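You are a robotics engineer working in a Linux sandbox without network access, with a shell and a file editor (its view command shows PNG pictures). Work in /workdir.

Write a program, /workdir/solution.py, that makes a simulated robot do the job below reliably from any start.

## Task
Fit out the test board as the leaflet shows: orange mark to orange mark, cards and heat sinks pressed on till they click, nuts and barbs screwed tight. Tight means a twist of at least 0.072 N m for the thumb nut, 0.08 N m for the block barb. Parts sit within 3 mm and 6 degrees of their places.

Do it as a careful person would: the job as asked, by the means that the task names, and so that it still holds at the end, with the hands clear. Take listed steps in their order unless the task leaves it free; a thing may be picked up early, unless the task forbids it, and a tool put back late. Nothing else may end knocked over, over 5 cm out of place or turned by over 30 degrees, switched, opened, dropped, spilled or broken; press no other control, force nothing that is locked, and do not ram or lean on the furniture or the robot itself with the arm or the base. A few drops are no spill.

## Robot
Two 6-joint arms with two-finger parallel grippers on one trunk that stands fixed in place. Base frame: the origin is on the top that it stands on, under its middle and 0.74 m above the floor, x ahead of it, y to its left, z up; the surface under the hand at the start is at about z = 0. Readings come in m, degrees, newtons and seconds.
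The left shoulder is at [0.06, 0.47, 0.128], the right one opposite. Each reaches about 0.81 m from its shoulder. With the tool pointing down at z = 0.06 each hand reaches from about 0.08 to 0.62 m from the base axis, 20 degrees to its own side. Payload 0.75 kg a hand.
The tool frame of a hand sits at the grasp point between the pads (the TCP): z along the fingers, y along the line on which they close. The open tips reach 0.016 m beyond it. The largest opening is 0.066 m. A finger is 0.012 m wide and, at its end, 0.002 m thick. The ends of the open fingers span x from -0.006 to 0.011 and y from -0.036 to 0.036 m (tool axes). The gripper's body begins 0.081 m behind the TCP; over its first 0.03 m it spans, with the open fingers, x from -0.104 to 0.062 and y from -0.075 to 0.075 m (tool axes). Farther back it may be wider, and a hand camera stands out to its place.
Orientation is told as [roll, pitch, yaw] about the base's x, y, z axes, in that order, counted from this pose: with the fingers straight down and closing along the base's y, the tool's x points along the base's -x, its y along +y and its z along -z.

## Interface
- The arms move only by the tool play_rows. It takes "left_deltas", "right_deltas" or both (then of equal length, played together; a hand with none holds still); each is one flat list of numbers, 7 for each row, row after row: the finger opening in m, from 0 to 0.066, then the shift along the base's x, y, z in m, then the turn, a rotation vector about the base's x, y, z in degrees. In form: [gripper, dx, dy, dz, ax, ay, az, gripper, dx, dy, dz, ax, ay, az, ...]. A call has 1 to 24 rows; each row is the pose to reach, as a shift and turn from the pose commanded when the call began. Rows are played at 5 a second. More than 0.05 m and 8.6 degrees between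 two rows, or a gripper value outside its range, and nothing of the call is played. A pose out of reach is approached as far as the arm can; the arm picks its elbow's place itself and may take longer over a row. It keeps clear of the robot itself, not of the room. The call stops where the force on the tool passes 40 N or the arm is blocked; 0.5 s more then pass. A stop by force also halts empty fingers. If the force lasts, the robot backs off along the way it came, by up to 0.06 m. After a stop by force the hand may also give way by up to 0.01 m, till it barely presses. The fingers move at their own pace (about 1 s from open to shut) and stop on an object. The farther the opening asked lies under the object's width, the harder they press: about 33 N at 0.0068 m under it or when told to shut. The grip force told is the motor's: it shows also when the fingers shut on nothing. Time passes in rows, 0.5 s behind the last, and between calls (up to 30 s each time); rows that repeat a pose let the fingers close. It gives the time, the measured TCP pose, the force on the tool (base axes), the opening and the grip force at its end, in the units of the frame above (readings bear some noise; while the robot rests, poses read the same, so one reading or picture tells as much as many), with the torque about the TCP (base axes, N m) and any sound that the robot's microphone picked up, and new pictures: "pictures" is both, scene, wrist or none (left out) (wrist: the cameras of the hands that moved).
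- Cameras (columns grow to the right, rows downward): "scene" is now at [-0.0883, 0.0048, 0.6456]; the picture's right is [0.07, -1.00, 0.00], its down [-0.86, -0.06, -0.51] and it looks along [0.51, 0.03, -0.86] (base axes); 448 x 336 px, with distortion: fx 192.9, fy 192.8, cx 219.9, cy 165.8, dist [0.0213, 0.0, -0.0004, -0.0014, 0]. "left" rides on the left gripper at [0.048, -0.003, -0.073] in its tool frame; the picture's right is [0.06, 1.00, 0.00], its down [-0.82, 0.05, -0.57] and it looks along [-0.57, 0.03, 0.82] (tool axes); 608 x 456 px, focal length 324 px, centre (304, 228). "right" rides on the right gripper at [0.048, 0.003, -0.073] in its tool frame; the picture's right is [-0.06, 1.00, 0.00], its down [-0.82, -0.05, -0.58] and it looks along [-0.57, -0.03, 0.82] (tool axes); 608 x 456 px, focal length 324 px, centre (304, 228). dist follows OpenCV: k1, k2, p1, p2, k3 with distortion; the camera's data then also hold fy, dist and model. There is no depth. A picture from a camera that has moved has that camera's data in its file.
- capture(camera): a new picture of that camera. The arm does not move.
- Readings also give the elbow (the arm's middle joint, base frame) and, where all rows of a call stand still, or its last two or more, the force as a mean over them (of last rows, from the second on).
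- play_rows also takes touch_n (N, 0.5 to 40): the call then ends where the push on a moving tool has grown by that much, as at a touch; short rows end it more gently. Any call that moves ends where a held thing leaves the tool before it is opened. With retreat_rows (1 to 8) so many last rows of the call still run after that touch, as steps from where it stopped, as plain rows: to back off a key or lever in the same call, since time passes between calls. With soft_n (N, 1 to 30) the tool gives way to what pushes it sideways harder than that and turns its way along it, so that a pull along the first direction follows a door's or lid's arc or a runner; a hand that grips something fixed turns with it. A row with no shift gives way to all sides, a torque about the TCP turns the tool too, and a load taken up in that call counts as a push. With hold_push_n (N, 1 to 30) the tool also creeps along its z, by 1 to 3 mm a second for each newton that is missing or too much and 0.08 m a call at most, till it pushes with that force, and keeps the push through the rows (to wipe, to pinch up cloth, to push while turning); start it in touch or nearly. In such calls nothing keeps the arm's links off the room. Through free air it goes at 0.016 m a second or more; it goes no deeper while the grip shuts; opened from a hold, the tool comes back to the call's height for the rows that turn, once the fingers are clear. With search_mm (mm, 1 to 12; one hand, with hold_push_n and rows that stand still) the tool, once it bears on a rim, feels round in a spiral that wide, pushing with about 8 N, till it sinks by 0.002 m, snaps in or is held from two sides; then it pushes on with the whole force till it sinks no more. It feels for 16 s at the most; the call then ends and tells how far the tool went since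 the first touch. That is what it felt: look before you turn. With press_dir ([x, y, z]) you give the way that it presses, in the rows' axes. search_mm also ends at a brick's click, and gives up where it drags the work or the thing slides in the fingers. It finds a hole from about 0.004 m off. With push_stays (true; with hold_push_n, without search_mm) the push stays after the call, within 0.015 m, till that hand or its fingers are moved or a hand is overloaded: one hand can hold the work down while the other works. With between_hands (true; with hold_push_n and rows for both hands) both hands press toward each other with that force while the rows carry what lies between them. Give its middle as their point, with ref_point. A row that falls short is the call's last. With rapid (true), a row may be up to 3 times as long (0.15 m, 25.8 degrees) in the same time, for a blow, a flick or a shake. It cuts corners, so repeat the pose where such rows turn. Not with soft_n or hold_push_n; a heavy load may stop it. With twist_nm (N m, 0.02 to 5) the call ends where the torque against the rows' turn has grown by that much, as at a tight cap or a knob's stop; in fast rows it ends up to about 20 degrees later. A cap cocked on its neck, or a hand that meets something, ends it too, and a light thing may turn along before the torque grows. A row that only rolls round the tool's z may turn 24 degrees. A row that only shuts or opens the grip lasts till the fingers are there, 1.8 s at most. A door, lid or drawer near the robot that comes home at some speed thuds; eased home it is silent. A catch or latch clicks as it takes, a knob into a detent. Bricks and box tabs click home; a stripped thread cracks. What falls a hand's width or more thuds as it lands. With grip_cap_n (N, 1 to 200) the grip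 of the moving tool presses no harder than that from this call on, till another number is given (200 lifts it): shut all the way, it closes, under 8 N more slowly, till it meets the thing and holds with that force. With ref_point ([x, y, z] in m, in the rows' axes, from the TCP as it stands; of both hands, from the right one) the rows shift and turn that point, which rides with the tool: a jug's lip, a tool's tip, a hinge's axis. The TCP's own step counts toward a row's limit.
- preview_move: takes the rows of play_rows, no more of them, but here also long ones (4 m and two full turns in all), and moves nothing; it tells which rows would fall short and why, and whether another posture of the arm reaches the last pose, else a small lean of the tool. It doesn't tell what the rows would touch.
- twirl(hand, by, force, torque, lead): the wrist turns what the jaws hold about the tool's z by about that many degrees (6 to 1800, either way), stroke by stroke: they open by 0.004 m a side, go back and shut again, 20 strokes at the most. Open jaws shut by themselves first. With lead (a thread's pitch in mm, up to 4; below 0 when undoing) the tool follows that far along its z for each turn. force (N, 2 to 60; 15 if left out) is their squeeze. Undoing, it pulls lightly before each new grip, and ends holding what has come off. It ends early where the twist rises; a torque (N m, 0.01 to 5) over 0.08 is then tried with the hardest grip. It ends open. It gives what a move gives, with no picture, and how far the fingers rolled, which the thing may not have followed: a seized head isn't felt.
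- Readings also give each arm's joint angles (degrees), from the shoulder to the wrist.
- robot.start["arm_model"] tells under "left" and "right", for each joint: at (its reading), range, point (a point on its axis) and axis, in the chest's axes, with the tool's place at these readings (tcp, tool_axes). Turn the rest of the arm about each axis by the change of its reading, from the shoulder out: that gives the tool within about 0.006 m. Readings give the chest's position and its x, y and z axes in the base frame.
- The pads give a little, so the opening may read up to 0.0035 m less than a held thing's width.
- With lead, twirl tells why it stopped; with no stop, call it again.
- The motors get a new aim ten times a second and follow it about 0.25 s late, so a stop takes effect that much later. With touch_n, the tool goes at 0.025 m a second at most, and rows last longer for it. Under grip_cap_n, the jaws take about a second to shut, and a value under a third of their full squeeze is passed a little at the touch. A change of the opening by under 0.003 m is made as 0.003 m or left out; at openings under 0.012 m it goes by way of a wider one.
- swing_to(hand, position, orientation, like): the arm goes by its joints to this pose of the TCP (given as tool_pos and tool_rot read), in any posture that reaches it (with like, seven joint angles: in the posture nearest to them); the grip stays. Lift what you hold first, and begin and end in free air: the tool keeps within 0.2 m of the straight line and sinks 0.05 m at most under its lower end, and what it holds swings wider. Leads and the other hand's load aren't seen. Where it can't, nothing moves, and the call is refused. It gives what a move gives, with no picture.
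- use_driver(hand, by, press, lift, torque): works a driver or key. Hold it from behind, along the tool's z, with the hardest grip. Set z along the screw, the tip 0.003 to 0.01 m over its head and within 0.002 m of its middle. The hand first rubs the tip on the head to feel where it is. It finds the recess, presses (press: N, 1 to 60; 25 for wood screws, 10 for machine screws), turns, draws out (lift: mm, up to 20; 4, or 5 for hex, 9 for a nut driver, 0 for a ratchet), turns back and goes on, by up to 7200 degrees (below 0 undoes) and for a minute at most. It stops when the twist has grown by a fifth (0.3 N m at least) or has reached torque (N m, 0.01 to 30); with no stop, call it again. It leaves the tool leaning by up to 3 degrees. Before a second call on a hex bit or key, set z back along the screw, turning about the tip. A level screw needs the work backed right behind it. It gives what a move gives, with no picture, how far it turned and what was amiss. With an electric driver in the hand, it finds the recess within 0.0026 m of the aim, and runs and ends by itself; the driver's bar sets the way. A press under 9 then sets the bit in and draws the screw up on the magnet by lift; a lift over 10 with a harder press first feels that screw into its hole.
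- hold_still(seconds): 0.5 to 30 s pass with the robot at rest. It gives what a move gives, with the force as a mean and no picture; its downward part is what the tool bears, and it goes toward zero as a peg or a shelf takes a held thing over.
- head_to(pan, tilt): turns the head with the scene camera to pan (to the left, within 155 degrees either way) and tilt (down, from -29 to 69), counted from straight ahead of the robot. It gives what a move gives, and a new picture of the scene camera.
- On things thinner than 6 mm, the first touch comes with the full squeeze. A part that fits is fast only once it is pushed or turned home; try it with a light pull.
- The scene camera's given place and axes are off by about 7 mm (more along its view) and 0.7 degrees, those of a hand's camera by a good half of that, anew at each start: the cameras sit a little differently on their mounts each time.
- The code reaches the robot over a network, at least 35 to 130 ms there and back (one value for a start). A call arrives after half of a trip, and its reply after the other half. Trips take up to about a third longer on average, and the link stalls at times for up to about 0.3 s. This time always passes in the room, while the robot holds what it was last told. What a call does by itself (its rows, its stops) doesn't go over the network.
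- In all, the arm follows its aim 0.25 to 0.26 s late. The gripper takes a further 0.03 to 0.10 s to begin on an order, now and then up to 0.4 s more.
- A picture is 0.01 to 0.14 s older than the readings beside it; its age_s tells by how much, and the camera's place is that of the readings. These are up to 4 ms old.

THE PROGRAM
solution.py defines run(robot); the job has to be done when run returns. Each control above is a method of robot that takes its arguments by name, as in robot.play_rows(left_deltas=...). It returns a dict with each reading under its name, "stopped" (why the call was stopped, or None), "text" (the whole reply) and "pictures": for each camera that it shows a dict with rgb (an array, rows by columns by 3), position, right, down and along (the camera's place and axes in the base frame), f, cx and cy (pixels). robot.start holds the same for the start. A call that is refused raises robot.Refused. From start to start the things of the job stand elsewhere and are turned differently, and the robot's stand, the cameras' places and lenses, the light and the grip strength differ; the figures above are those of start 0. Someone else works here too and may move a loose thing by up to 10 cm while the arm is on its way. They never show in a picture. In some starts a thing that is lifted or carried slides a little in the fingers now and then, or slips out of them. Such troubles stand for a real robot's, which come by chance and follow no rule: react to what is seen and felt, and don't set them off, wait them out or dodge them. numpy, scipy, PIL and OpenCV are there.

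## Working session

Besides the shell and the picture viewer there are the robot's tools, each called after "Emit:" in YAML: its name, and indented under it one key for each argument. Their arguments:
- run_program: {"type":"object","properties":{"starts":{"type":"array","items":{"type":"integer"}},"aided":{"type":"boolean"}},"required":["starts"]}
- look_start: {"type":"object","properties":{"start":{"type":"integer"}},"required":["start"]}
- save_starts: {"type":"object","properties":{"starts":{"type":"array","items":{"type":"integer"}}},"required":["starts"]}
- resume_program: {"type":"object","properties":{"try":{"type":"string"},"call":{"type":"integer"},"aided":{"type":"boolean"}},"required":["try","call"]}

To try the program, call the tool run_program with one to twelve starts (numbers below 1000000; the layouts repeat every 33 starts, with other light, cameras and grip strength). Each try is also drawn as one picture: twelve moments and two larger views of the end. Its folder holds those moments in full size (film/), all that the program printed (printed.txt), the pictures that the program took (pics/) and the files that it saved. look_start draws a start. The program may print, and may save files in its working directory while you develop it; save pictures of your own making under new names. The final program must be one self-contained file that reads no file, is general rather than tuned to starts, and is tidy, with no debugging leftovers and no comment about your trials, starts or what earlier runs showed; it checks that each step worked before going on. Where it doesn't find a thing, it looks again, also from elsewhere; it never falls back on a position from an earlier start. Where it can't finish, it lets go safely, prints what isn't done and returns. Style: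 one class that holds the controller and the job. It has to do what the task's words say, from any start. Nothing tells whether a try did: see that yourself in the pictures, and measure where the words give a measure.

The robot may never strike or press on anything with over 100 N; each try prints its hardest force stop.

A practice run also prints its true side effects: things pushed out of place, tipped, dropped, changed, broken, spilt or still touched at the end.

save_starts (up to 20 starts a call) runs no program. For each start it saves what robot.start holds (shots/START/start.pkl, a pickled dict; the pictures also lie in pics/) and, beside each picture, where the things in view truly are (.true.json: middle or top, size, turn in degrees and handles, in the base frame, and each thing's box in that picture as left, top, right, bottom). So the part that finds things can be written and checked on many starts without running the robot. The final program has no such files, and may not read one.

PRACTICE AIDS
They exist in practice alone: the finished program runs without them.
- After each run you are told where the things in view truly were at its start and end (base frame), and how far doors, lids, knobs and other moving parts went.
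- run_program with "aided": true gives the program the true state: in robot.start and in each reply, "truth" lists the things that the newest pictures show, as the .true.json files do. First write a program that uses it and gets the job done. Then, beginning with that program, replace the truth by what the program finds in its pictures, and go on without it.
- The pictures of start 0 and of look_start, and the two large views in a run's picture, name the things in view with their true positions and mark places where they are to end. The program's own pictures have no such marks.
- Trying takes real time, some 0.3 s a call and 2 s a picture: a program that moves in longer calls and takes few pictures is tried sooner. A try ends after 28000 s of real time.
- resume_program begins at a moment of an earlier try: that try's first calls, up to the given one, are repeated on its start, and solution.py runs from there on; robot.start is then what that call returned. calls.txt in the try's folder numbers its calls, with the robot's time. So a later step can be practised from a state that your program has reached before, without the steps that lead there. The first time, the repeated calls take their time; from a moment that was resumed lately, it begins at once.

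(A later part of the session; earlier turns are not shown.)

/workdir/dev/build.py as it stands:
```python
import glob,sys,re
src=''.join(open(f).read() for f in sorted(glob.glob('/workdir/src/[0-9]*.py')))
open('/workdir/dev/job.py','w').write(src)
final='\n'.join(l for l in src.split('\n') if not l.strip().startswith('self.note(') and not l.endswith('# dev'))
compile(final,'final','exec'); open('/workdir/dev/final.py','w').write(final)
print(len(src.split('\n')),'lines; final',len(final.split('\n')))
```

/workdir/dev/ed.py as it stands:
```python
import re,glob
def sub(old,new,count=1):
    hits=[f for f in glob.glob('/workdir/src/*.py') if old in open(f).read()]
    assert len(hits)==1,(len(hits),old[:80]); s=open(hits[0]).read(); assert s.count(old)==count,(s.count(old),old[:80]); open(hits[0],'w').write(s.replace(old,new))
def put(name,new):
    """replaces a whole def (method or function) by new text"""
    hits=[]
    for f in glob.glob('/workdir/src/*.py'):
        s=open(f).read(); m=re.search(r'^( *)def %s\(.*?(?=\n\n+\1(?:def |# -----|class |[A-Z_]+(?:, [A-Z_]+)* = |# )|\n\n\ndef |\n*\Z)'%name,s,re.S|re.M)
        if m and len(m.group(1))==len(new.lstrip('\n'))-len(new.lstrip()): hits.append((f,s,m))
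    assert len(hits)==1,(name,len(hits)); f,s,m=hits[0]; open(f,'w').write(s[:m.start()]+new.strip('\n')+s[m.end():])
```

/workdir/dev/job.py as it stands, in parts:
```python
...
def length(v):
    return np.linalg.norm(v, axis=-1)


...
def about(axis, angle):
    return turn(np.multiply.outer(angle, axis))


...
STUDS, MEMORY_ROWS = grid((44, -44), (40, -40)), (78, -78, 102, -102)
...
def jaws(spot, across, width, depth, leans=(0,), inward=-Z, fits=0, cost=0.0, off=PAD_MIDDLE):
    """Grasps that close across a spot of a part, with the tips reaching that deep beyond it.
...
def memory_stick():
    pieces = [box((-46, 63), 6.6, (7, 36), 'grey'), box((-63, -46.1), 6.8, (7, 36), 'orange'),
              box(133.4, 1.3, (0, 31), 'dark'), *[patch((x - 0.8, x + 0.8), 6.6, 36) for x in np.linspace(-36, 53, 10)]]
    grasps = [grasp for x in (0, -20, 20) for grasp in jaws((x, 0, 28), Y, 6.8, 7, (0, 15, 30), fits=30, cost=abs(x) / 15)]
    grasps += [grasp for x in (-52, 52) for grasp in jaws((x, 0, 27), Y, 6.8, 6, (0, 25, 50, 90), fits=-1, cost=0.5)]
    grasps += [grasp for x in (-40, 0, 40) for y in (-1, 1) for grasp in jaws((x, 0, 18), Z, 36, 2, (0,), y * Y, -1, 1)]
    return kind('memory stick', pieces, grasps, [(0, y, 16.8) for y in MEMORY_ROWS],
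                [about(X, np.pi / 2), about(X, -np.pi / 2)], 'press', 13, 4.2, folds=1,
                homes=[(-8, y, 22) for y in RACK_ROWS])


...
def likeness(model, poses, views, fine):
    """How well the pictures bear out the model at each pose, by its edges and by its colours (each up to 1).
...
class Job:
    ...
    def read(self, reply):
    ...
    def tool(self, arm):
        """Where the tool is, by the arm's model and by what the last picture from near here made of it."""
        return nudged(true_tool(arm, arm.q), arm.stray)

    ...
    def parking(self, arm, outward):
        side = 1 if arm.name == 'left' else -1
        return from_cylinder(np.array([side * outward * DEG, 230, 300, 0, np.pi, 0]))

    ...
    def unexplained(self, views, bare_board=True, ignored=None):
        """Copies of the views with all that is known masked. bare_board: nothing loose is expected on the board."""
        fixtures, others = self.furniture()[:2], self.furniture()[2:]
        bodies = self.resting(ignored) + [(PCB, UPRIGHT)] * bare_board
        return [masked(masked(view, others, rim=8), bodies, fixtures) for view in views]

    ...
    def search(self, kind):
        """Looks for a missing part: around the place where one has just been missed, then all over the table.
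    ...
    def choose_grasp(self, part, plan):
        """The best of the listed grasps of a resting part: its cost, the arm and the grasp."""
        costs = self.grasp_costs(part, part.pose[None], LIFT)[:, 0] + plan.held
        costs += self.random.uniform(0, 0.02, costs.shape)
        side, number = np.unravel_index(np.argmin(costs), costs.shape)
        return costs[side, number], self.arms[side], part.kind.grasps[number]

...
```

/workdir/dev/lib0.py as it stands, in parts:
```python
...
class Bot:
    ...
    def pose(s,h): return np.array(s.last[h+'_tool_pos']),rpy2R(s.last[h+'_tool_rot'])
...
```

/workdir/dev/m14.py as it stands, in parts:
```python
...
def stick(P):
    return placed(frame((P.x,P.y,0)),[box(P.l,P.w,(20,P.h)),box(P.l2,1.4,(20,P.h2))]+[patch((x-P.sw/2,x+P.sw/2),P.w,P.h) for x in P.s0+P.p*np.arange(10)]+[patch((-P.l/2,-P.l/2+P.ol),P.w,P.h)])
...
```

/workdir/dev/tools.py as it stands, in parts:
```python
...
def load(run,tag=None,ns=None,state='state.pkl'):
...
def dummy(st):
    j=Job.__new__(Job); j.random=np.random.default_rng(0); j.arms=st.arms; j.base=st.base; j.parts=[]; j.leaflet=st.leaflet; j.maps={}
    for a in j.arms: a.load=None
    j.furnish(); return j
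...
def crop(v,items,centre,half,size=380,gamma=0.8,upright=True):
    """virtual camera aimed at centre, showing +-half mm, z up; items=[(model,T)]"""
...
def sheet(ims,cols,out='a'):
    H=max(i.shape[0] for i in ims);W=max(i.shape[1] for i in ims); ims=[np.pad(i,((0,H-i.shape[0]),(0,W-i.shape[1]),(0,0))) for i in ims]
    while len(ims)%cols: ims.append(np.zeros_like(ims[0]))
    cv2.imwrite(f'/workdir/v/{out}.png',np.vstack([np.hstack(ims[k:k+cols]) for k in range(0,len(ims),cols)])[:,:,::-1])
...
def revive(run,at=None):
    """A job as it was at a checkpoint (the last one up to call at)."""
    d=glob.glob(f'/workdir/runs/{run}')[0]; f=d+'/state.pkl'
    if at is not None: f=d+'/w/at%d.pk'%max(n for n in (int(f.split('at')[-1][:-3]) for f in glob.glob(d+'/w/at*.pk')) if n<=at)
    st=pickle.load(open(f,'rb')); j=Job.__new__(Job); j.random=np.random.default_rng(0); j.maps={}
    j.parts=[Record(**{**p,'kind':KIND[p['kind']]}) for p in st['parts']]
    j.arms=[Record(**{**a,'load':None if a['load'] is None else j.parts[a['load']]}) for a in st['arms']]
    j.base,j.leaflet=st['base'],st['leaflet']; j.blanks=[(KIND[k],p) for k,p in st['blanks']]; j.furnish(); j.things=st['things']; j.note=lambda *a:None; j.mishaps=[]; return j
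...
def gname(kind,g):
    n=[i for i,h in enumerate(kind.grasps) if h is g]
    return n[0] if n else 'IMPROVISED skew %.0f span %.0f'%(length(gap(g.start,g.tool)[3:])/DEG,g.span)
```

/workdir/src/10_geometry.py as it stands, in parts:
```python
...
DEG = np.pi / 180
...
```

```bash
cd /workdir/dev; cat > /tmp/t2.py <<'EOF'
from tools import *
import re
k=KIND['memory stick']; ims=[]
for d in sorted(glob.glob('/workdir/runs/03[01]_*')):
    run=os.path.basename(d); out=[]
    for line in open(d+'/out.txt'):
        m=re.match(r'\s*(\d+) examined.*?memory stick at \[(.*?)\]',line)
        if not m: continue
        n=int(m.group(1)); p=np.array(m.group(2).split(),float)
        if p[1]<170 or abs(p[0]+8)>3: continue
        V,st=load(run,ns=range(n-6,n+6)); after=[v for v in V if v.n>n]; V=[v for v in V if v.n<=n][-2:]
        if not after: continue
        T=min((T for kk,T,s in after[0].parts if kk==k.name),key=lambda T:length(T[:3,3]-p))
        j=dummy(st); j.parts=[Record(kind=KIND[kk],pose=TT,seat=s,failures=0) for kk,TT,s in after[0].parts]; part=min(j.parts,key=lambda q:length(q.pose[:3,3]-p))
        rest=j.unexplained(V,False,part)
        e,t=likeness(k.model,np.array([T,T@about(Z,np.pi)]),rest,1)
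        x=min((x for v in V for x in v.truth if x['name']==k.name),key=lambda x:length(np.array(x['centre'])*1000+st.shift-p),default={})
        out.append('%d x%.0f/%s t%.2f/%.2f e%.2f/%.2f'%(n,T[0,0],x.get('yaw'),*t,*e))
        if abs(t[0]-t[1])<0.12 or t[1]>t[0]: ims+=[crop(v,[],p,85,300) for v in V]; out[-1]+=' **'
    print(run,' | '.join(out))
sheet(ims[:12],4)
EOF
./py /tmp/t2.py
```

```text
030_start75 1333 x1/-90.0 t0.74/0.58 e0.36/0.21 | 1402 x-1/90.0 t0.64/0.33 e0.25/0.06 | 1448 x1/-90.0 t0.46/0.50 e0.36/-0.02 ** | 1554 x1/-90.0 t0.67/0.51 e0.29/0.00
030_start76 1255 x-1/-90.0 t0.77/0.42 e0.28/0.20 | 1302 x1/-90.0 t0.49/0.24 e0.19/-0.02 | 1345 x1/-90.0 t0.72/0.53 e0.33/0.05 | 1386 x1/-90.0 t0.58/0.37 e0.37/0.27
031_start69 1367 x-1/-90.0 t0.45/0.33 e0.33/0.04 ** | 1412 x1/-90.0 t0.70/0.47 e0.22/-0.17 | 1460 x1/-90.0 t0.73/0.55 e0.15/-0.10 | 1534 x1/-90.0 t0.53/0.30 e0.30/0.27
031_start83 1105 x1/-90.0 t0.51/0.30 e0.22/0.21 | 1149 x-1/90.0 t0.62/0.38 e0.28/0.10 | 1196 x1/-90.0 t0.41/0.44 e0.29/0.17 ** | 1243 x1/-90.0 t0.46/0.26 e0.22/0.19
031_start84 1253 x1/-90.0 t0.59/0.52 e0.38/0.17 ** | 1299 x1/-90.0 t0.65/0.38 e0.38/0.18 | 1404 x1/-90.0 t0.51/0.51 e0.44/0.14 ** | 1446 x-1/-90.0 t0.63/0.50 e0.33/0.09
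031_start86 1347 x1/-90.0 t0.63/0.35 e0.29/-0.00 | 1388 x-1/-90.0 t0.43/0.31 e0.34/0.25 ** | 1429 x1/-90.0 t0.48/0.36 e0.30/0.21 | 1495 x1/-90.0 t0.60/0.33 e0.39/0.25
031_start87 1180 x1/-90.0 t0.70/0.68 e0.32/0.14 ** | 1225 x1/-90.0 t0.67/0.56 e0.34/0.05 ** | 1271 x-1/-90.0 t0.72/0.41 e0.21/-0.11 | 1347 x-1/-90.0 t0.45/0.45 e0.23/0.27 **
031_start88 1217 x1/-90.0 t0.57/0.53 e0.23/-0.12 ** | 1265 x1/-90.0 t0.70/0.67 e0.34/-0.01 ** | 1311 x1/-90.0 t0.76/0.48 e0.28/-0.01 | 1358 x-1/-90.0 t0.68/0.57 e0.31/0.05 **
031_start90 1277 x1/90.0 t0.49/0.40 e0.36/0.21 ** | 1321 x1/-90.0 t0.35/0.31 e0.33/0.27 ** | 1367 x1/-90.0 t0.62/0.42 e0.41/0.28 | 1410 x-1/-90.0 t0.63/0.33 e0.32/0.10
031_start92 1351 x1/-90.0 t0.43/0.43 e0.32/0.17 ** | 1402 x1/-90.0 t0.48/0.43 e0.27/-0.01 ** | 1471 x1/-90.0 t0.74/0.37 e0.23/-0.15 | 1536 x-1/-90.0 t0.63/0.38 e0.32/0.08 | 1554 x-1/-90.0 t0.69/0.43 e0.18/0.15
031_start93 1457 x1/-90.0 t0.47/0.44 e0.36/0.11 ** | 1504 x1/-90.0 t0.29/0.41 e0.39/0.10 ** | 1552 x1/-90.0 t0.54/0.50 e0.37/0.15 ** | 1868 x-1/-90.0 t0.58/0.50 e0.33/0.28 **
031_start94 1167 x1/-90.0 t0.61/0.36 e0.42/0.18 | 1226 x1/-90.0 t0.49/0.28 e0.31/0.15 | 1273 x-1/90.0 t0.54/0.45 e0.26/0.12 ** | 1385 x1/-90.0 t0.46/0.53 e0.31/0.19 **
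031_start96 1168 x1/-90.0 t0.63/0.36 e0.31/0.07 | 1214 x1/-90.0 t0.62/0.48 e0.27/0.05 | 1260 x-1/-90.0 t0.34/0.20 e0.36/0.20 | 1325 x1/-90.0 t0.57/0.49 e0.35/0.16 **
031_start97 
```

View /workdir/v/a.png

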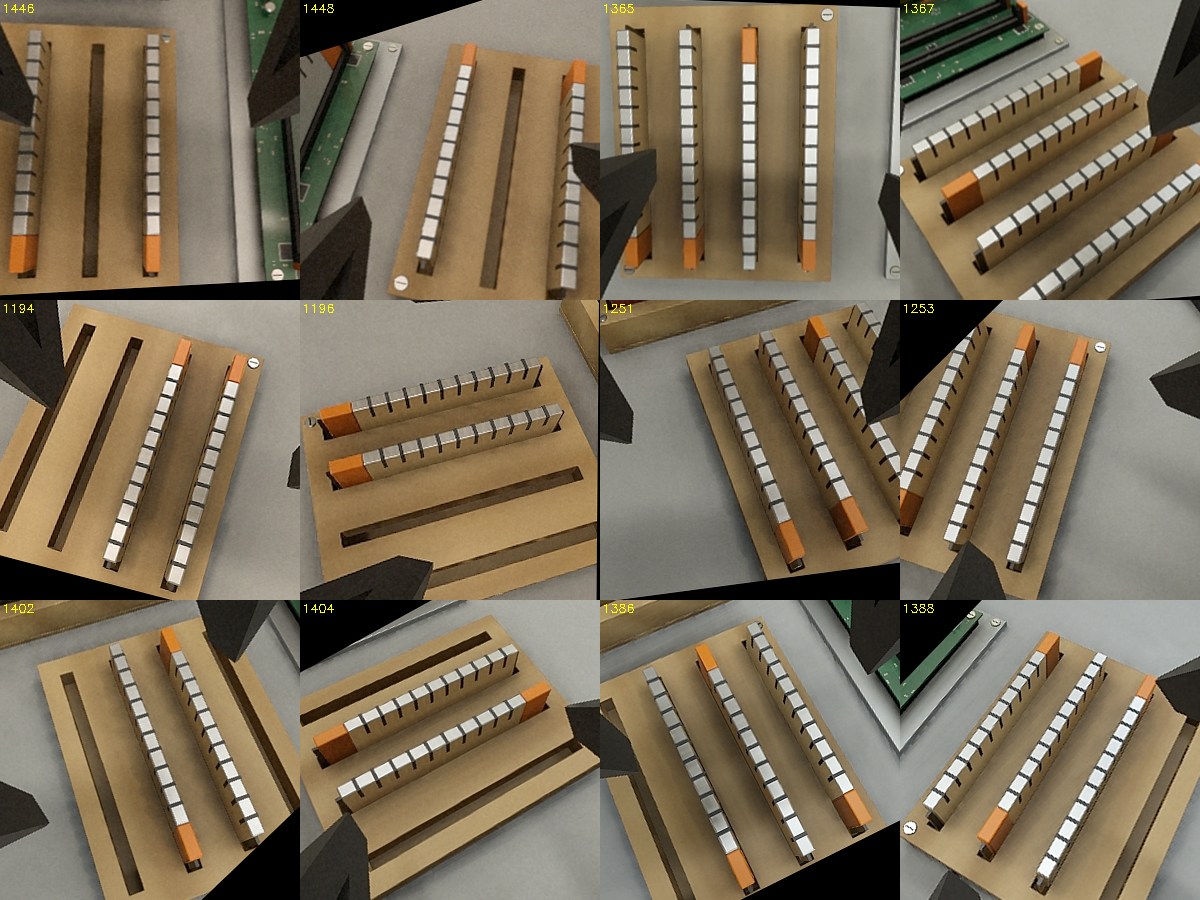

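```bash
cd /workdir/dev; cat > /tmp/t3.py <<'EOF'
from tools import *
import re
k=KIND['memory stick']
for run in ['030_start75','031_start93','031_start94','031_start96','031_start87','031_start83']:
    txt=open(f'/workdir/runs/{run}/out.txt').read(); n=int(re.search(r'===== memory stick.*\nsaved w/at(\d+)',txt).group(1))
    j=revive(run,n); print(run,j.base[:2,3].round())
    for arm in j.arms: arm.q=j.parking(arm,25)
    for part in sorted((p for p in j.parts if p.kind is k),key=lambda p:p.pose[1,3]):
        row=[]
        for seat in range(4):
            j.free_seats=lambda kind:[seat]
            plan=j.plan(part,False); c,arm,g=j.choose_grasp(part,plan)
            if c>3: plan=j.plan(part,True); c,arm,g=j.choose_grasp(part,plan)
            row.append('%5.1f %s%-3s'%(c,arm.name[0],gname(k,g)))
        print('   ',part.pose[:2,3].round(),part.pose[0,0].round(),*row)
print(MEMORY_ROWS)
for i,g in enumerate(k.grasps): print(i,g.tool[:3,3].round(),g.tool[:3,2].round(1),g.width,g.fits,round(g.cost,1),end=' ;; ')
EOF
time ./py /tmp/t3.py
```

```text
030_start75 [-255.   26.]
    [ -8. 187.] 1.0   0.0 l0    13.1 l1     0.0 l0    13.1 l0  
    [ -8. 219.] -1.0   0.0 l0     7.9 l35    0.0 l0     7.9 l35 
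    [ -8. 253.] 1.0   0.0 l0    13.1 l0     0.0 l1    13.1 l0  
    [ -8. 284.] 1.0   0.0 l0    13.1 l0     0.0 l1    13.1 l1  
031_start93 [-254.   25.]
    [ -7. 188.] 1.0   0.0 l0     5.2 l51    0.0 l0     5.2 l51 
    [ -9. 219.] -1.0   0.0 l0     7.9 l35    0.0 l0     7.9 l35 
    [ -8. 251.] 1.0   0.0 l0    13.1 l0     0.0 l1    13.2 l0  
    [ -8. 285.] 1.0   0.0 l0     5.6 l50    0.0 l1     5.6 l50 
031_start94 [-243.   27.]
    [ -7. 188.] 1.0   0.1 l0    13.1 l0     0.0 l0    13.1 l0  
    [ -7. 219.] -1.0   0.1 l0     7.9 l35    0.0 l0     7.9 l35 
    [ -9. 252.] 1.0   0.1 l0     5.5 l50    0.0 l1     5.5 l50 
    [ -8. 283.] 1.0   0.1 l0     5.5 l50    0.0 l1     5.5 l50 
031_start96 [-251.   25.]
    [ -7. 185.] 1.0   0.1 l0    13.1 l1     0.0 l0    13.1 l0  
    [ -8. 219.] -1.0   0.1 l0     5.3 l36    0.0 l0     5.3 l36 
    [ -8. 253.] 1.0   0.1 l0     5.6 l50    0.0 l1     5.5 l50 
    [ -6. 282.] 1.0   0.0 l0    13.1 l0     0.0 l0    13.1 l1  
031_start87 [-299.  -21.]
    [ -8. 186.] 1.0   0.0 l1     0.5 l1     0.0 l0     1.0 l7  
    [ -8. 220.] -1.0   0.0 l1     0.5 l1     0.0 l0     1.0 l7  
    [ -8. 251.] 1.0   0.0 l0     0.5 l7     0.0 l0     1.0 l7  
    [ -7. 283.] 1.0   0.0 l0     0.5 l6     0.0 l0     1.0 l7  
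031_start83 [-316.  -27.]
    [ -9. 187.] 1.0   0.0 l0     0.4 l1     0.0 l0     0.9 l7  
    [ -7. 219.] -1.0   0.0 l1     0.3 l1     0.0 l1     0.9 l7  
    [ -7. 252.] 1.0   0.0 l0     0.4 l1     0.0 l0     0.9 l7  
    [ -9. 282.] 1.0   0.0 l0     0.4 l0     0.0 l0     0.9 l7  
(78, -78, 102, -102)
0 [ 3.  0. 19.] [ 0.  0. -1.] 6.8 True 0.0 ;; 1 [-3.  0. 19.] [ 0.  0. -1.] 6.8 True 0.0 ;; 2 [-2.  0. 19.] [ 0.5  0.  -0.9] 6.8 True 0.3 ;; 3 [-7.  0. 16.] [ 0.5  0.  -0.9] 6.8 True 0.3 ;; 4 [ 5.  0. 18.] [-0.3  0.  -1. ] 6.8 True 0.2 ;; 5 [-1.  0. 20.] [-0.3  0.  -1. ] 6.8 True 0.2 ;; 6 [ 1.  0. 20.] [ 0.3  0.  -1. ] 6.8 True 0.2 ;; 7 [-5.  0. 18.] [ 0.3  0.  -1. ] 6.8 True 0.2 ;; 8 [ 7.  0. 16.] [-0.5  0.  -0.9] 6.8 True 0.3 ;; 9 [ 2.  0. 19.] [-0.5  0.  -0.9] 6.8 True 0.3 ;; 10 [-17.   0.  19.] [ 0.  0. -1.] 6.8 True 1.3 ;; 11 [-23.   0.  19.] [ 0.  0. -1.] 6.8 True 1.3 ;; 12 [-22.   0.  19.] [ 0.5  0.  -0.9] 6.8 True 1.7 ;; 13 [-27.   0.  16.] [ 0.5  0.  -0.9] 6.8 True 1.7 ;; 14 [-15.   0.  18.] [-0.3  0.  -1. ] 6.8 True 1.5 ;; 15 [-21.   0.  20.] [-0.3  0.  -1. ] 6.8 True 1.5 ;; 16 [-19.   0.  20.] [ 0.3  0.  -1. ] 6.8 True 1.5 ;; 17 [-25.   0.  18.] [ 0.3  0.  -1. ] 6.8 True 1.5 ;; 18 [-13.   0.  16.] [-0.5  0.  -0.9] 6.8 True 1.7 ;; 19 [-18.   0.  19.] [-0.5  0.  -0.9] 6.8 True 1.7 ;; 20 [23.  0. 19.] [ 0.  0. -1.] 6.8 True 1.3 ;; 21 [17.  0. 19.] [ 0.  0. -1.] 6.8 True 1.3 ;; 22 [18.  0. 19.] [ 0.5  0.  -0.9] 6.8 True 1.7 ;; 23 [13.  0. 16.] [ 0.5  0.  -0.9] 6.8 True 1.7 ;; 24 [25.  0. 18.] [-0.3  0.  -1. ] 6.8 True 1.5 ;; 25 [19.  0. 20.] [-0.3  0.  -1. ] 6.8 True 1.5 ;; 26 [21.  0. 20.] [ 0.3  0.  -1. ] 6.8 True 1.5 ;; 27 [15.  0. 18.] [ 0.3  0.  -1. ] 6.8 True 1.5 ;; 28 [27.  0. 16.] [-0.5  0.  -0.9] 6.8 True 1.7 ;; 29 [22.  0. 19.] [-0.5  0.  -0.9] 6.8 True 1.7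 ;; 30 [-49.   0.  19.] [ 0.  0. -1.] 6.8 False 0.5 ;; 31 [-55.   0.  19.] [ 0.  0. -1.] 6.8 False 0.5 ;; 32 [-62.   0.  12.] [ 1.  0. -0.] 6.8 False 1.5 ;; 33 [-62.   0.   6.] [ 1.  0. -0.] 6.8 False 1.5 ;; 34 [-53.   0.  19.] [ 0.4  0.  -0.9] 6.8 False 0.8 ;; 35 [-59.   0.  17.] [ 0.4  0.  -0.9] 6.8 False 0.8 ;; 36 [-58.   0.  18.] [ 0.8  0.  -0.6] 6.8 False 1.1 ;; 37 [-62.   0.  13.] [ 0.8  0.  -0.6] 6.8 False 1.1 ;; 38 [-42.   0.  13.] [-0.8  0.  -0.6] 6.8 False 1.1 ;; 39 [-45.   0.  17.] [-0.4  0.  -0.9] 6.8 False 0.8 ;; 40 [-51.   0.  19.] [-0.4  0.  -0.9] 6.8 False 0.8 ;; 41 [-42.   0.   6.] [-1.  0. -0.] 6.8 False 1.5 ;; 42 [-42.   0.  12.] [-1.  0. -0.] 6.8 False 1.5 ;; 43 [55.  0. 19.] [ 0.  0. -1.] 6.8 False 0.5 ;; 44 [49.  0. 19.] [ 0.  0. -1.] 6.8 False 0.5 ;; 45 [42.  0. 12.] [ 1.  0. -0.] 6.8 False 1.5 ;; 46 [42.  0.  6.] [ 1.  0. -0.] 6.8 False 1.5 ;; 47 [51.  0. 19.] [ 0.4  0.  -0.9] 6.8 False 0.8 ;; 48 [45.  0. 17.] [ 0.4  0.  -0.9] 6.8 False 0.8 ;; 49 [42.  0. 13.] [ 0.8  0.  -0.6] 6.8 False 1.1 ;; 50 [62.  0. 13.] [-0.8  0.  -0.6] 6.8 False 1.1 ;; 51 [58.  0. 18.] [-0.8  0.  -0.6] 6.8 False 1.1 ;; 52 [59.  0. 17.] [-0.4  0.  -0.9] 6.8 False 0.8 ;; 53 [53.  0. 19.] [-0.4  0.  -0.9] 6.8 False 0.8 ;; 54 [62.  0.  6.] [-1.  0. -0.] 6.8 False 1.5 ;; 55 [62.  0. 12.] [-1.  0. -0.] 6.8 False 1.5 ;; 56 [-43.  14.   0.] [ 0. -1.  0.] 36 False 1.0 ;; 57 [-37.  14.   0.] [ 0. -1.  0.] 36 False 1.0 ;; 58 [-37. -14.   0.] [0. 1. 0.] 36 False 1.0 ;; 59 [-43. -14.   0.] [0. 1. 0.] 36 False 1.0 ;; 60 [-3. 14.  0.] [ 0. -1.  0.] 36 False 1.0 ;; 61 [ 3. 14.  0.] [ 0. -1.  0.] 36 False 1.0 ;; 62 [  3. -14.   0.] [0. 1. 0.] 36 False 1.0 ;; 63 [ -3. -14.   0.] [0. 1. 0.] 36 False 1.0 ;; 64 [37. 14.  0.] [ 0. -1.  0.] 36 False 1.0 ;; 65 [43. 14.  0.] [ 0. -1.  0.] 36 False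 1.0 ;; 66 [ 43. -14.   0.] [0. 1. 0.] 36 False 1.0 ;; 67 [ 37. -14.   0.] [0. 1. 0.] 36 False 1.0 ;; 
real	0m43.986s
user	0m57.038s
sys	0m1.551s
```

```bash
cd /workdir/dev; cat > /tmp/x.py <<'EOF'
from ed import *
sub("for grasp in jaws((x, 0, 27), Y, 6.8, 6, (0, 25, 50, 90), fits=-1, cost=0.5)]","for grasp in jaws((x, 0, 27), Y, 6.8, 6, (0, 25, 34, 42, 50, 90), fits=-1, cost=0.5)]")
EOF
PYTHONPATH=. python3 /tmp/x.py; python3 build.py; sed -i '$d' /tmp/t3.py; sed -i "s/gname(k,g)))/'%d@%d'%(g.tool[0,3],np.degrees(np.arctan2(g.tool[0,2],-g.tool[2,2])))))/; s/,'031_start87','031_start83'//" /tmp/t3.py; ./py /tmp/t3.py; grep -n "def within_range" -A8 ../src/*.py | cut -d- -f3-
```

```text
2573 lines; final 2550
030_start75 [-255.   26.]
    [ -8. 187.] 1.0   0.0 l3@0   9.9 l60@-34   0.0 l3@0   9.0 l60@-34
    [ -8. 219.] -1.0   0.0 l3@0   7.9 l-59@25   0.0 l-3@0   7.9 l-59@25
    [ -8. 253.] 1.0   0.0 l3@0  10.0 l60@-34   0.0 l3@0   9.0 l60@-34
    [ -8. 284.] 1.0   0.0 l3@0  10.1 l60@-34   0.0 l3@0   8.8 l60@-34
031_start93 [-254.   25.]
    [ -7. 188.] 1.0   0.0 l3@0   5.3 l57@-50   0.0 l3@0   5.3 l57@-50
    [ -9. 219.] -1.0   0.0 l3@0   5.4 l-56@42   0.0 l-3@0   5.4 l-56@42
    [ -8. 251.] 1.0   0.0 l3@0   5.6 l56@-42   0.0 l3@0   5.7 l56@-42
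    [ -8. 285.] 1.0   0.0 l3@0   5.6 l61@-42   0.0 l-3@0   5.5 l61@-42
031_start94 [-243.   27.]
    [ -7. 188.] 1.0   0.1 l3@0   5.4 l56@-42   0.0 l3@0   5.7 l56@-42
    [ -7. 219.] -1.0   0.1 l3@0   5.4 l-56@42   0.0 l3@0   5.4 l-56@42
    [ -9. 252.] 1.0   0.1 l3@0   5.5 l61@-42   0.0 l3@0   5.5 l61@-42
    [ -8. 283.] 1.0   0.1 l3@0   5.5 l61@-42   0.0 l3@0   5.4 l61@-42
031_start96 [-251.   25.]
    [ -7. 185.] 1.0   0.1 l3@0   5.4 l61@-42   0.0 l3@0   5.6 l56@-42
    [ -8. 219.] -1.0   0.0 l3@0   5.3 l-57@50   0.0 l-3@0   5.3 l-57@50
    [ -8. 253.] 1.0   0.0 l3@0   5.5 l61@-42   0.0 l3@0   5.5 l61@-50
    [ -6. 282.] 1.0   0.0 l3@0   5.5 l61@-42   0.0 l3@0   5.4 l61@-42
(78, -78, 102, -102)
../src/10_geometry.py:209:def within_range(arm, q, margin=0.0):
    low, high = JOINT_RANGE[arm.name]
    return ((q > low + margin) & (q < high - margin)).all(-1)


def camera_model(arm, q):
    """The hand camera's true frame, and its derivative by the arm's unknown errors (6 x 23)."""
    base, true_q = shoulder_frame(arm), q + joint_errors(arm, q)
    tool = true_tool(arm, q)
```

```bash
cd /workdir/dev; cat > /tmp/x.py <<'EOF'
from ed import *
sub("grasps += [grasp for x in (-52, 52) for grasp in jaws((x, 0, 27), Y, 6.8, 6, (0, 25, 34, 42, 50, 90), fits=-1, cost=0.5)]",
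"grasps += [grasp for x in (-55, 55) for grasp in jaws((x, 0, 28), Y, 6.8, 6, (0, 25, 33, 39, 45, 52, 90), fits=-1, cost=0.5)]")
sub("jaws((x, 0, 18), Z, 36, 2, (0,), y * Y, -1, 1)]","jaws((x, 0, 18), Z, 36, 2, (0,), y * Y, -1, 1.5)]")
EOF
PYTHONPATH=. python3 /tmp/x.py; python3 build.py; ./py /tmp/t3.py
```

```text
2573 lines; final 2550
030_start75 [-255.   26.]
    [ -8. 187.] 1.0   0.0 l3@0  10.0 l63@-33   0.0 l3@0   8.8 l63@-33
    [ -8. 219.] -1.0   0.0 l-3@0   5.3 l-62@25   0.0 l-3@0   5.3 l-62@25
    [ -8. 253.] 1.0   0.1 l3@0  10.0 l57@-33   0.0 l3@0   8.8 l63@-33
    [ -8. 284.] 1.0   0.0 l3@0  10.0 l63@-33   0.0 l3@0   8.7 l63@-33
031_start93 [-254.   25.]
    [ -7. 188.] 1.0   0.0 l3@0   5.1 l59@-45   0.0 l3@0   5.1 l59@-45
    [ -9. 219.] -1.0   0.0 l-3@0   5.1 l-59@45   0.0 l-3@0   5.1 l-59@45
    [ -8. 251.] 1.0   0.0 l3@0   5.2 l59@-45   0.0 l3@0   5.2 l59@-45
    [ -8. 285.] 1.0   0.0 l3@0   5.3 l59@-45   0.0 l3@0   5.1 l59@-45
031_start94 [-243.   27.]
    [ -7. 188.] 1.0   0.1 l3@0   5.1 l59@-45   0.0 l3@0   5.1 l59@-45
    [ -7. 219.] -1.0   0.1 l-3@0   5.1 l-59@45   0.0 l3@0   5.1 l-59@45
    [ -9. 252.] 1.0   0.1 l3@0   5.4 l59@-45   0.0 l3@0   5.2 l59@-45
    [ -8. 283.] 1.0   0.1 l3@0   5.3 l59@-45   0.0 l3@0   5.2 l59@-45
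031_start96 [-251.   25.]
    [ -7. 185.] 1.0   0.1 l3@0   5.2 l59@-45   0.0 l3@0   5.2 l59@-45
    [ -8. 219.] -1.0   0.1 l-3@0   5.1 l-59@45   0.0 l-3@0   5.2 l-59@45
    [ -8. 253.] 1.0   0.1 l3@0   5.2 l59@-45   0.0 l3@0   5.1 l59@-45
    [ -6. 282.] 1.0   0.0 l3@0   5.4 l59@-45   0.0 l3@0   5.3 l59@-45
(78, -78, 102, -102)
```

```bash
cd /workdir; awk '/===== graph/{c++} c>=1' runs/031_start88/out.txt | grep -vE "other|  press|spiral|stand-off|arrived|settled" | awk '$1!~/^[0-9]+$/ || $1>1440' | cut -c1-200 | grep -vE "^[0-9]+ press" | head -90
```

```text
===== graphics card t 2509.7
saved w/at1401.pk 1401 calls 5674 s real 199.6 s cpu, t None
     take graphics card left 65 lean 0 w 50 fits False
     hand over from left
     take graphics card right 8 lean 74 w 16.5 fits True
saved w/at1434.pk 1434 calls 5774 s real 205.4 s cpu, t None
1443 grip [0.0 -0.0 -0.0 | -0.0 -0.1 0.0] 0.54 [3.4 0.1 -0.5 | 0.2 0.3 0.3] True  
1445 aimed [0.3 0.3 15.5 | -0.1 0.0 0.2]  
1446 dipped [-0.3 -0.3 6.1 | -0.9 0.7 0.5] [-3.2 -5.8 -0.2]  
1447 lowered [0.4 -0.0 2.5 | -0.5 0.9 0.2] [-3.8 -5.9  6.3]  
1449 grip [-0.1 -0.2 0.2 | 0.2 0.5 0.1] 0.51 [3.3 -0.1 -0.2 | 0.5 0.8 0.4] True  
1449 lodged 2.44  
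     1451 play_rows heard: snap  
1462 verified [0.6 -0.5 5.4 | 1.0 -1.6 0.3] 0.57 proud 6.87 graphics card at [127.2   9.5  53.4] up [0.03 0.02 1.  ]  
Setback: no clear way for the right arm.
1470 examined 0.58 [0.0 0.0 1.5 | 0.0 0.0 0.0] 0.02 left graphics card at [127.2  16.3  47.1] up [-0.02  0.    1.  ]  0.95
     take graphics card left 0 lean 1 w 16.5 fits True
1478 closed -0.40 33.10  
     1479 play_rows heard: pop  
1480 grip [2.1 0.1 1.4 | -0.1 -3.6 0.5] 0.43 [1.9 0.1 0.9 | -0.1 -3.4 0.5] False  
saved w/at1480.pk 1480 calls 5891 s real 209.8 s cpu, t None
1485 grip [1.4 -2.1 -7.8 | 3.8 7.8 -0.3] 0.27 [3.3 -2.0 -6.9 | 3.7 4.4 0.2] True  
1488 grip [-1.7 -1.1 4.0 | 1.1 -4.5 -0.6] 0.42 [1.6 -3.1 -2.9 | 4.8 -0.2 -0.2] True  
1492 aimed [-0.1 1.2 15.3 | -2.4 -0.3 0.1]  
1493 dipped [-1.0 2.0 7.7 | -1.9 0.2 0.0] [-1.9  2.7 -0.7]  
1494 lowered [-2.2 1.8 0.7 | -1.7 0.4 0.0] [-1.4  0.8  1.7]  
1496 grip [-7.1 -0.5 -0.2 | 0.9 -0.0 -0.0] 0.39 [-5.5 -3.6 -3.1 | 5.7 -0.2 -0.2] True  
1496 lodged 1.11  
1499 grip [-1.3 0.4 -0.1 | -0.7 0.0 -0.0] 0.36 [-6.8 -3.1 -3.1 | 5.0 -0.2 -0.2] True  
1502 grip [-0.1 -0.1 0.3 | 0.3 0.1 -0.0] 0.38 [-6.9 -3.3 -2.8 | 5.3 -0.1 -0.2] True  
1503 aimed [0.1 -0.3 18.2 | 0.0 0.1 0.1]  
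1504 dipped [-0.5 0.6 10.1 | 0.8 0.7 0.0] [-3.5  3.9 -0.5]  
1505 lowered [-0.3 0.1 -0.2 | 0.9 0.8 -0.0] [ 0.3 -0.5 -0.1]  
1507 grip [0.7 -0.7 -0.3 | 1.2 -0.1 0.0] 0.39 [-6.2 -3.9 -3.1 | 6.5 -0.2 -0.2] True  
1507 lodged -0.11  
1526 verified [1.8 0.9 6.1 | 1.7 -2.2 0.9] 0.25 proud 8.58 graphics card at [128.4  10.9  54.1] up [0.04 0.03 1.  ]  
1540 verified [1.5 -1.5 -1.2 | -1.3 -2.8 -0.9] 0.23 proud 0.86 graphics card at [128.1   8.5  46.8] up [ 0.05 -0.02  1.  ]  
1556 verified [0.0 0.3 3.9 | 0.7 -0.0 -0.6] 0.22 proud 4.80 graphics card at [126.6  10.3  51.9] up [0.   0.01 1.  ]  
1570 verified [0.6 0.1 2.1 | 1.3 -1.6 0.6] 0.24 proud 4.03 graphics card at [127.1  10.1  50.1] up [0.03 0.02 1.  ]  
Setback: the graphics card is not home.
1576 not found graphics card at [127.1  10.1  50.1] up [0.03 0.02 1.  ]  0.69
Setback: the graphics card is not where it was.
     search graphics card [127.15  10.13  50.12]
1591 doubtful True graphics card at [163.8  24.5  17.6] up [ 0.96 -0.   -0.3 ]  0.96
1596 examined 0.57 [0.0 0.0 0.0 | 0.0 0.0 0.0] 16.61 right graphics card at [163.6  24.5  18.5] up [ 0.95  0.   -0.32]  0.97
     take graphics card right IMPROVISED skew 14 span 52 lean 24 w 50.0 fits False
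1604 closed -50.00 25.70  
Setback: the fingers missed the graphics card.
1613 examined 0.60 [0.0 0.0 0.0 | 0.0 0.0 0.0] 16.50 left graphics card at [170.5  31.   18.5] up [ 0.95 -0.   -0.32]  1.02
     take graphics card left IMPROVISED skew 10 span 52 lean 31 w 50.0 fits False
1623 closed 0.20 32.30  
1625 grip [-1.6 1.1 -0.2 | -2.7 -1.8 -0.7] 0.46 [-1.4 1.1 0.4 | -2.7 -1.7 -0.7] False  
     hand over from left
     1626 play_rows stopped in row 6 (left hand): the held thing left the tool; the commanded pose is now the measured one | stopped: stopped in row 6 (left hand): the held thing left the tool; the co
Setback: stopped in row 6 (left hand): the held thing left the tool; the commanded pose is now the measured one.
1635 not found graphics card at [114.2 -29.1  36.6] up [ 0.92 -0.11  0.36]  0.43
Setback: the graphics card is not where it was.
     search graphics card [114.24 -29.09  36.57]
1656 doubtful True graphics card at [174.2  16.5  12.2] up [ 1.    0.01 -0.08]  1.00
1663 examined 0.63 [0.0 0.0 0.0 | 0.0 0.0 0.0] 12.10 right graphics card at [174.2  16.5  12.1] up [ 1.    0.02 -0.08]  1.02
     take graphics card right IMPROVISED skew 0 span 52 lean 34 w 50.0 fits False
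1672 closed -0.40 33.00  
1674 grip [0.9 0.3 0.0 | -0.3 0.1 -0.3] 0.62 [1.4 0.3 0.8 | -0.3 0.1 -0.3] False  
     hand over from right
1679 grip [0.2 -0.2 0.1 | -0.2 0.2 0.2] 0.55 [1.6 0.2 0.9 | -0.6 0.2 -0.1] True  
     take graphics card left 1 lean 67 w 16.5 fits True
1686 closed -0.40 32.80  
1691 grip [-0.5 0.1 0.2 | -0.7 0.3 0.8] 0.61 [-0.2 0.1 -0.0 | -0.7 0.6 0.8] False  
saved w/at1691.pk 1691 calls 6493 s real 246.2 s cpu, t None
1698 grip [1.7 -0.1 -0.9 | 0.4 -0.3 -0.3] 0.49 [1.5 -0.0 -0.9 | -0.3 0.3 0.5] True  
1701 grip [0.1 -0.2 0.1 | 0.0 -0.2 -0.2] 0.47 [1.6 -0.2 -0.8 | -0.3 0.1 0.3] True  
1703 aimed [-0.0 -0.1 17.2 | 0.3 -0.3 0.1]  
1704 dipped [0.2 0.6 9.7 | 0.7 0.2 0.1] [-2.3  2.2 -1.3]  
1705 lowered [0.2 0.5 2.5 | 0.7 0.1 0.2] [-0.2  1.5  7.1]  
1707 grip [-0.2 -0.0 0.3 | 0.2 -0.1 -0.0] 0.48 [1.4 -0.2 -0.5 | -0.1 0.0 0.3] True  
1707 lodged 2.32  
     1708 play_rows heard: snap  
1719 verified [0.7 -0.0 3.5 | -0.0 0.6 0.0] 0.65 proud 3.58 graphics card at [127.2  10.   51.5] up [-0.01 -0.    1.  ]  
1746 verified [-0.0 0.2 1.0 | 1.1 0.1 -0.0] 0.58 proud 2.49 graphics card at [126.5  10.2  49. ] up [-0.    0.02  1.  ]  
LEFT []
saved state.pkl 1747 calls 6652 s real 248.8 s cpu, t 3092.1
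```

```bash
cd /workdir/dev; cat > /tmp/t4.py <<'EOF'
from tools import *
R=pickle.load(open('/tmp/e17old.pk','rb'))
for name in sorted({r['name'] for r in R}):
  for w in (0,1):
    for fits in (True,False):
      S=np.array([r['dev']*np.r_[1,1,1,[1/DEG]*3] for r in R if r['name']==name and r['w']==w and r['fits']==fits]); sh=[r['share'] for r in R if r['name']==name and r['w']==w and r['fits']==fits]
      if len(S)>2: print(name[:8],w,fits,len(S),'med',np.median(S,0).round(1),'p90',np.percentile(np.abs(S),90,0).round(1),'share p5,50',np.percentile(sh,[5,50]))
EOF
./py /tmp/t4.py; grep -n "^BOARD\|^STORES\|^PCB" -A7 ../src/22_room.py | cut -c1-200 | head -40; grep -n "def gap" -A6 ../src/10_geometry.py;  grep -n "def nudged" -A8 ../src/10_geometry.py; grep -n "^COLOURS" ../src/*.py
```

```text
graphics 0 True 13 med [-0.1  0.1  0.  -0.1  0.6  0.2] p90 [1.9 0.3 1.3 0.8 3.3 0.7] share p5,50 [0.35 0.6 ]
graphics 0 False 15 med [-0.1  0.3  0.4  0.3  0.   0.1] p90 [1.4 0.5 2.2 6.2 1.8 1.1] share p5,50 [0.52 0.81]
graphics 1 True 45 med [ 1.  -0.  -0.1  0.3 -0.1  0.1] p90 [ 4.1  3.2 10.8  5.2  0.6  0.7] share p5,50 [0.38 0.52]
graphics 1 False 10 med [ 0.3  0.1 -0.1 -0.5  0.1  0.4] p90 [ 1.3  3.8  1.3 15.3  0.3  5.3] share p5,50 [0.17 0.51]
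long hea 0 True 52 med [-0.   0.  -0.2  0.1 -0.1 -0. ] p90 [0.9 0.1 0.8 1.1 0.7 0.7] share p5,50 [0.48 0.55]
long hea 0 False 4 med [ 0.3  0.1 -0.2 -2.2 -0.1  0.6] p90 [0.6 0.3 0.4 4.8 0.4 0.9] share p5,50 [0.47 0.53]
memory s 0 True 59 med [ 0.1  0.1 -0.5  0.  -0.5  0.1] p90 [0.9 0.3 1.1 0.4 1.8 0.4] share p5,50 [0.36 0.44]
memory s 0 False 13 med [-0.2  0.2  0.3  0.3  0.5 -0.2] p90 [1.3 0.6 1.  1.6 1.2 0.9] share p5,50 [0.35 0.56]
memory s 1 True 201 med [ 0.1  0.  -0.2 -0.3 -0.2  0.1] p90 [1.6 1.1 1.7 3.4 1.  0.7] share p5,50 [0.38 0.45]
memory s 1 False 17 med [-0.1  0.1 -0.2  0.6  0.2 -0.2] p90 [ 2.5  0.5  3.9 72.6  2.5  0.9] share p5,50 [0.39 0.52]
narrow h 0 True 68 med [-0.3 -0.   0.   0.1  0.  -0.1] p90 [1.3 0.1 0.9 0.5 0.9 0.4] share p5,50 [0.5  0.55]
narrow h 0 False 38 med [-0.2  0.   0.4  0.  -0.3 -0.1] p90 [1.3 0.2 1.2 0.8 2.2 0.5] share p5,50 [0.51 0.66]
narrow h 1 True 4 med [ 0.2 -0.  -0.5 -0.1 -0.3 -0.6] p90 [0.8 0.1 0.7 1.1 0.6 0.8] share p5,50 [0.49 0.53]
processo 0 True 38 med [-0.1 -0.  -0.2 -0.3 -0.2  0. ] p90 [1.1 0.2 0.7 1.1 1.8 0.5] share p5,50 [0.5  0.55]
processo 1 True 4 med [ 0.5  0.1 -0.5  0.4  0.5  0.2] p90 [0.8 0.1 1.3 1.  2.2 0.4] share p5,50 [0.54 0.55]
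square h 0 True 52 med [-0.6  0.  -0.3  0.2 -0.3 -0.1] p90 [1.1 0.1 1.2 0.8 0.6 0.3] share p5,50 [0.47 0.55]
square h 0 False 10 med [ 0.6  0.   0.6 -0.1  0.  -0.1] p90 [1.1 0.1 0.8 0.9 2.  0.5] share p5,50 [0.44 0.54]
water bl 0 True 54 med [ 0.2  0.   0.   0.1 -0.2  0. ] p90 [1.  0.1 3.9 0.7 0.9 0.3] share p5,50 [0.28 0.42]
water bl 1 True 8 med [  3.6   0.9  -8.6  -1.1 -13.8  -3.8] p90 [ 6.1  1.2 12.2  1.9 16.6  4.4] share p5,50 [0.12 0.13]
19:BOARD = build([
20-    box((-92, 156), 268, (0, 5)), box((-82, 146), 244, (5, BOARD_TOP)), box(51.4, 44, (14, 17.8)),
21-    box((82, 102), (12, 78), (14, 16.5)), box((77, 107), (-63, -33), (14, 16.5)), box((-74, -62), 44, (14, 16.5)),
22-    box((82, 122), (107, 118), (14, 27)), box((82, 136), (-119, -106), (14, 29)),
23-    *[drum(4, (14, 23.5), at) for at in POSTS], *[drum(8, (14, 26.8), at) for at in STUDS],
24-    *[drum(4, (14, 53.7), at) for at in STUDS], *placed(frame((134, 10, 0)) @ about(Z, np.pi / 2), slot(48.8)),
25-    *[piece for y in MEMORY_ROWS for piece in placed(frame(y * Y), slot(73))]], 3)
26:PCB = build(BOARD.pieces[1:], 200)
27:STORES = build([
28-    *[piece for y in RACK_ROWS for piece in trough(((-88, 72), (y - 16, y + 16)), ((-76, 60), (y - 4, y + 4)), 4, 18)],
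29-    *trough(((105, 149), (172, 348)), ((116, 134), (184, 336)), 4, 28),
30-    box((-85, 59), (-348, -172), (0, 4)), box((-73, -49), (-221, -195), (0, 14)),
31-    *[drum(3.4, (0, 10), at) for at in grid((-13, 27), (-197, -239, -281, -323))],
32-    *[piece for y in (-272, -318) for piece in ring(22, 14.2, (0, 10), (-58, y))]], 3)
33-RACK = build([box((-88, 72), (171, 299), (0, 18)), box((105, 149), (172, 348), (0, 28))], 200)
34-ROOM = build([box((-460, 440), (630, 640), (0, 3000)), box((432, 440), (-760, 640), (0, 3000)),
70:def gap(goal, T):
71-    """The step that nudges T onto goal."""
72-    return np.concatenate([goal[..., :3, 3] - T[..., :3, 3], turn_of(goal @ invert(T))], -1)
73-
74-
75-def raised(T, height):
76-    return frame(height * Z) @ T
65:def nudged(T, step):
66-    """T shifted by step[:3] and turned about its own origin by step[3:], in the outer axes."""
67-    return frame(T[..., :3, 3] + step[..., :3], turn(step[..., 3:])[..., :3, :3] @ T[..., :3, :3])
68-
69-
70-def gap(goal, T):
71-    """The step that nudges T onto goal."""
72-    return np.concatenate([goal[..., :3, 3] - T[..., :3, 3], turn_of(goal @ invert(T))], -1)
73-
../src/15_solids.py:5:COLOURS = (None, 'grey', 'dark', 'blue', 'green', 'gold', 'orange', 'red')
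```

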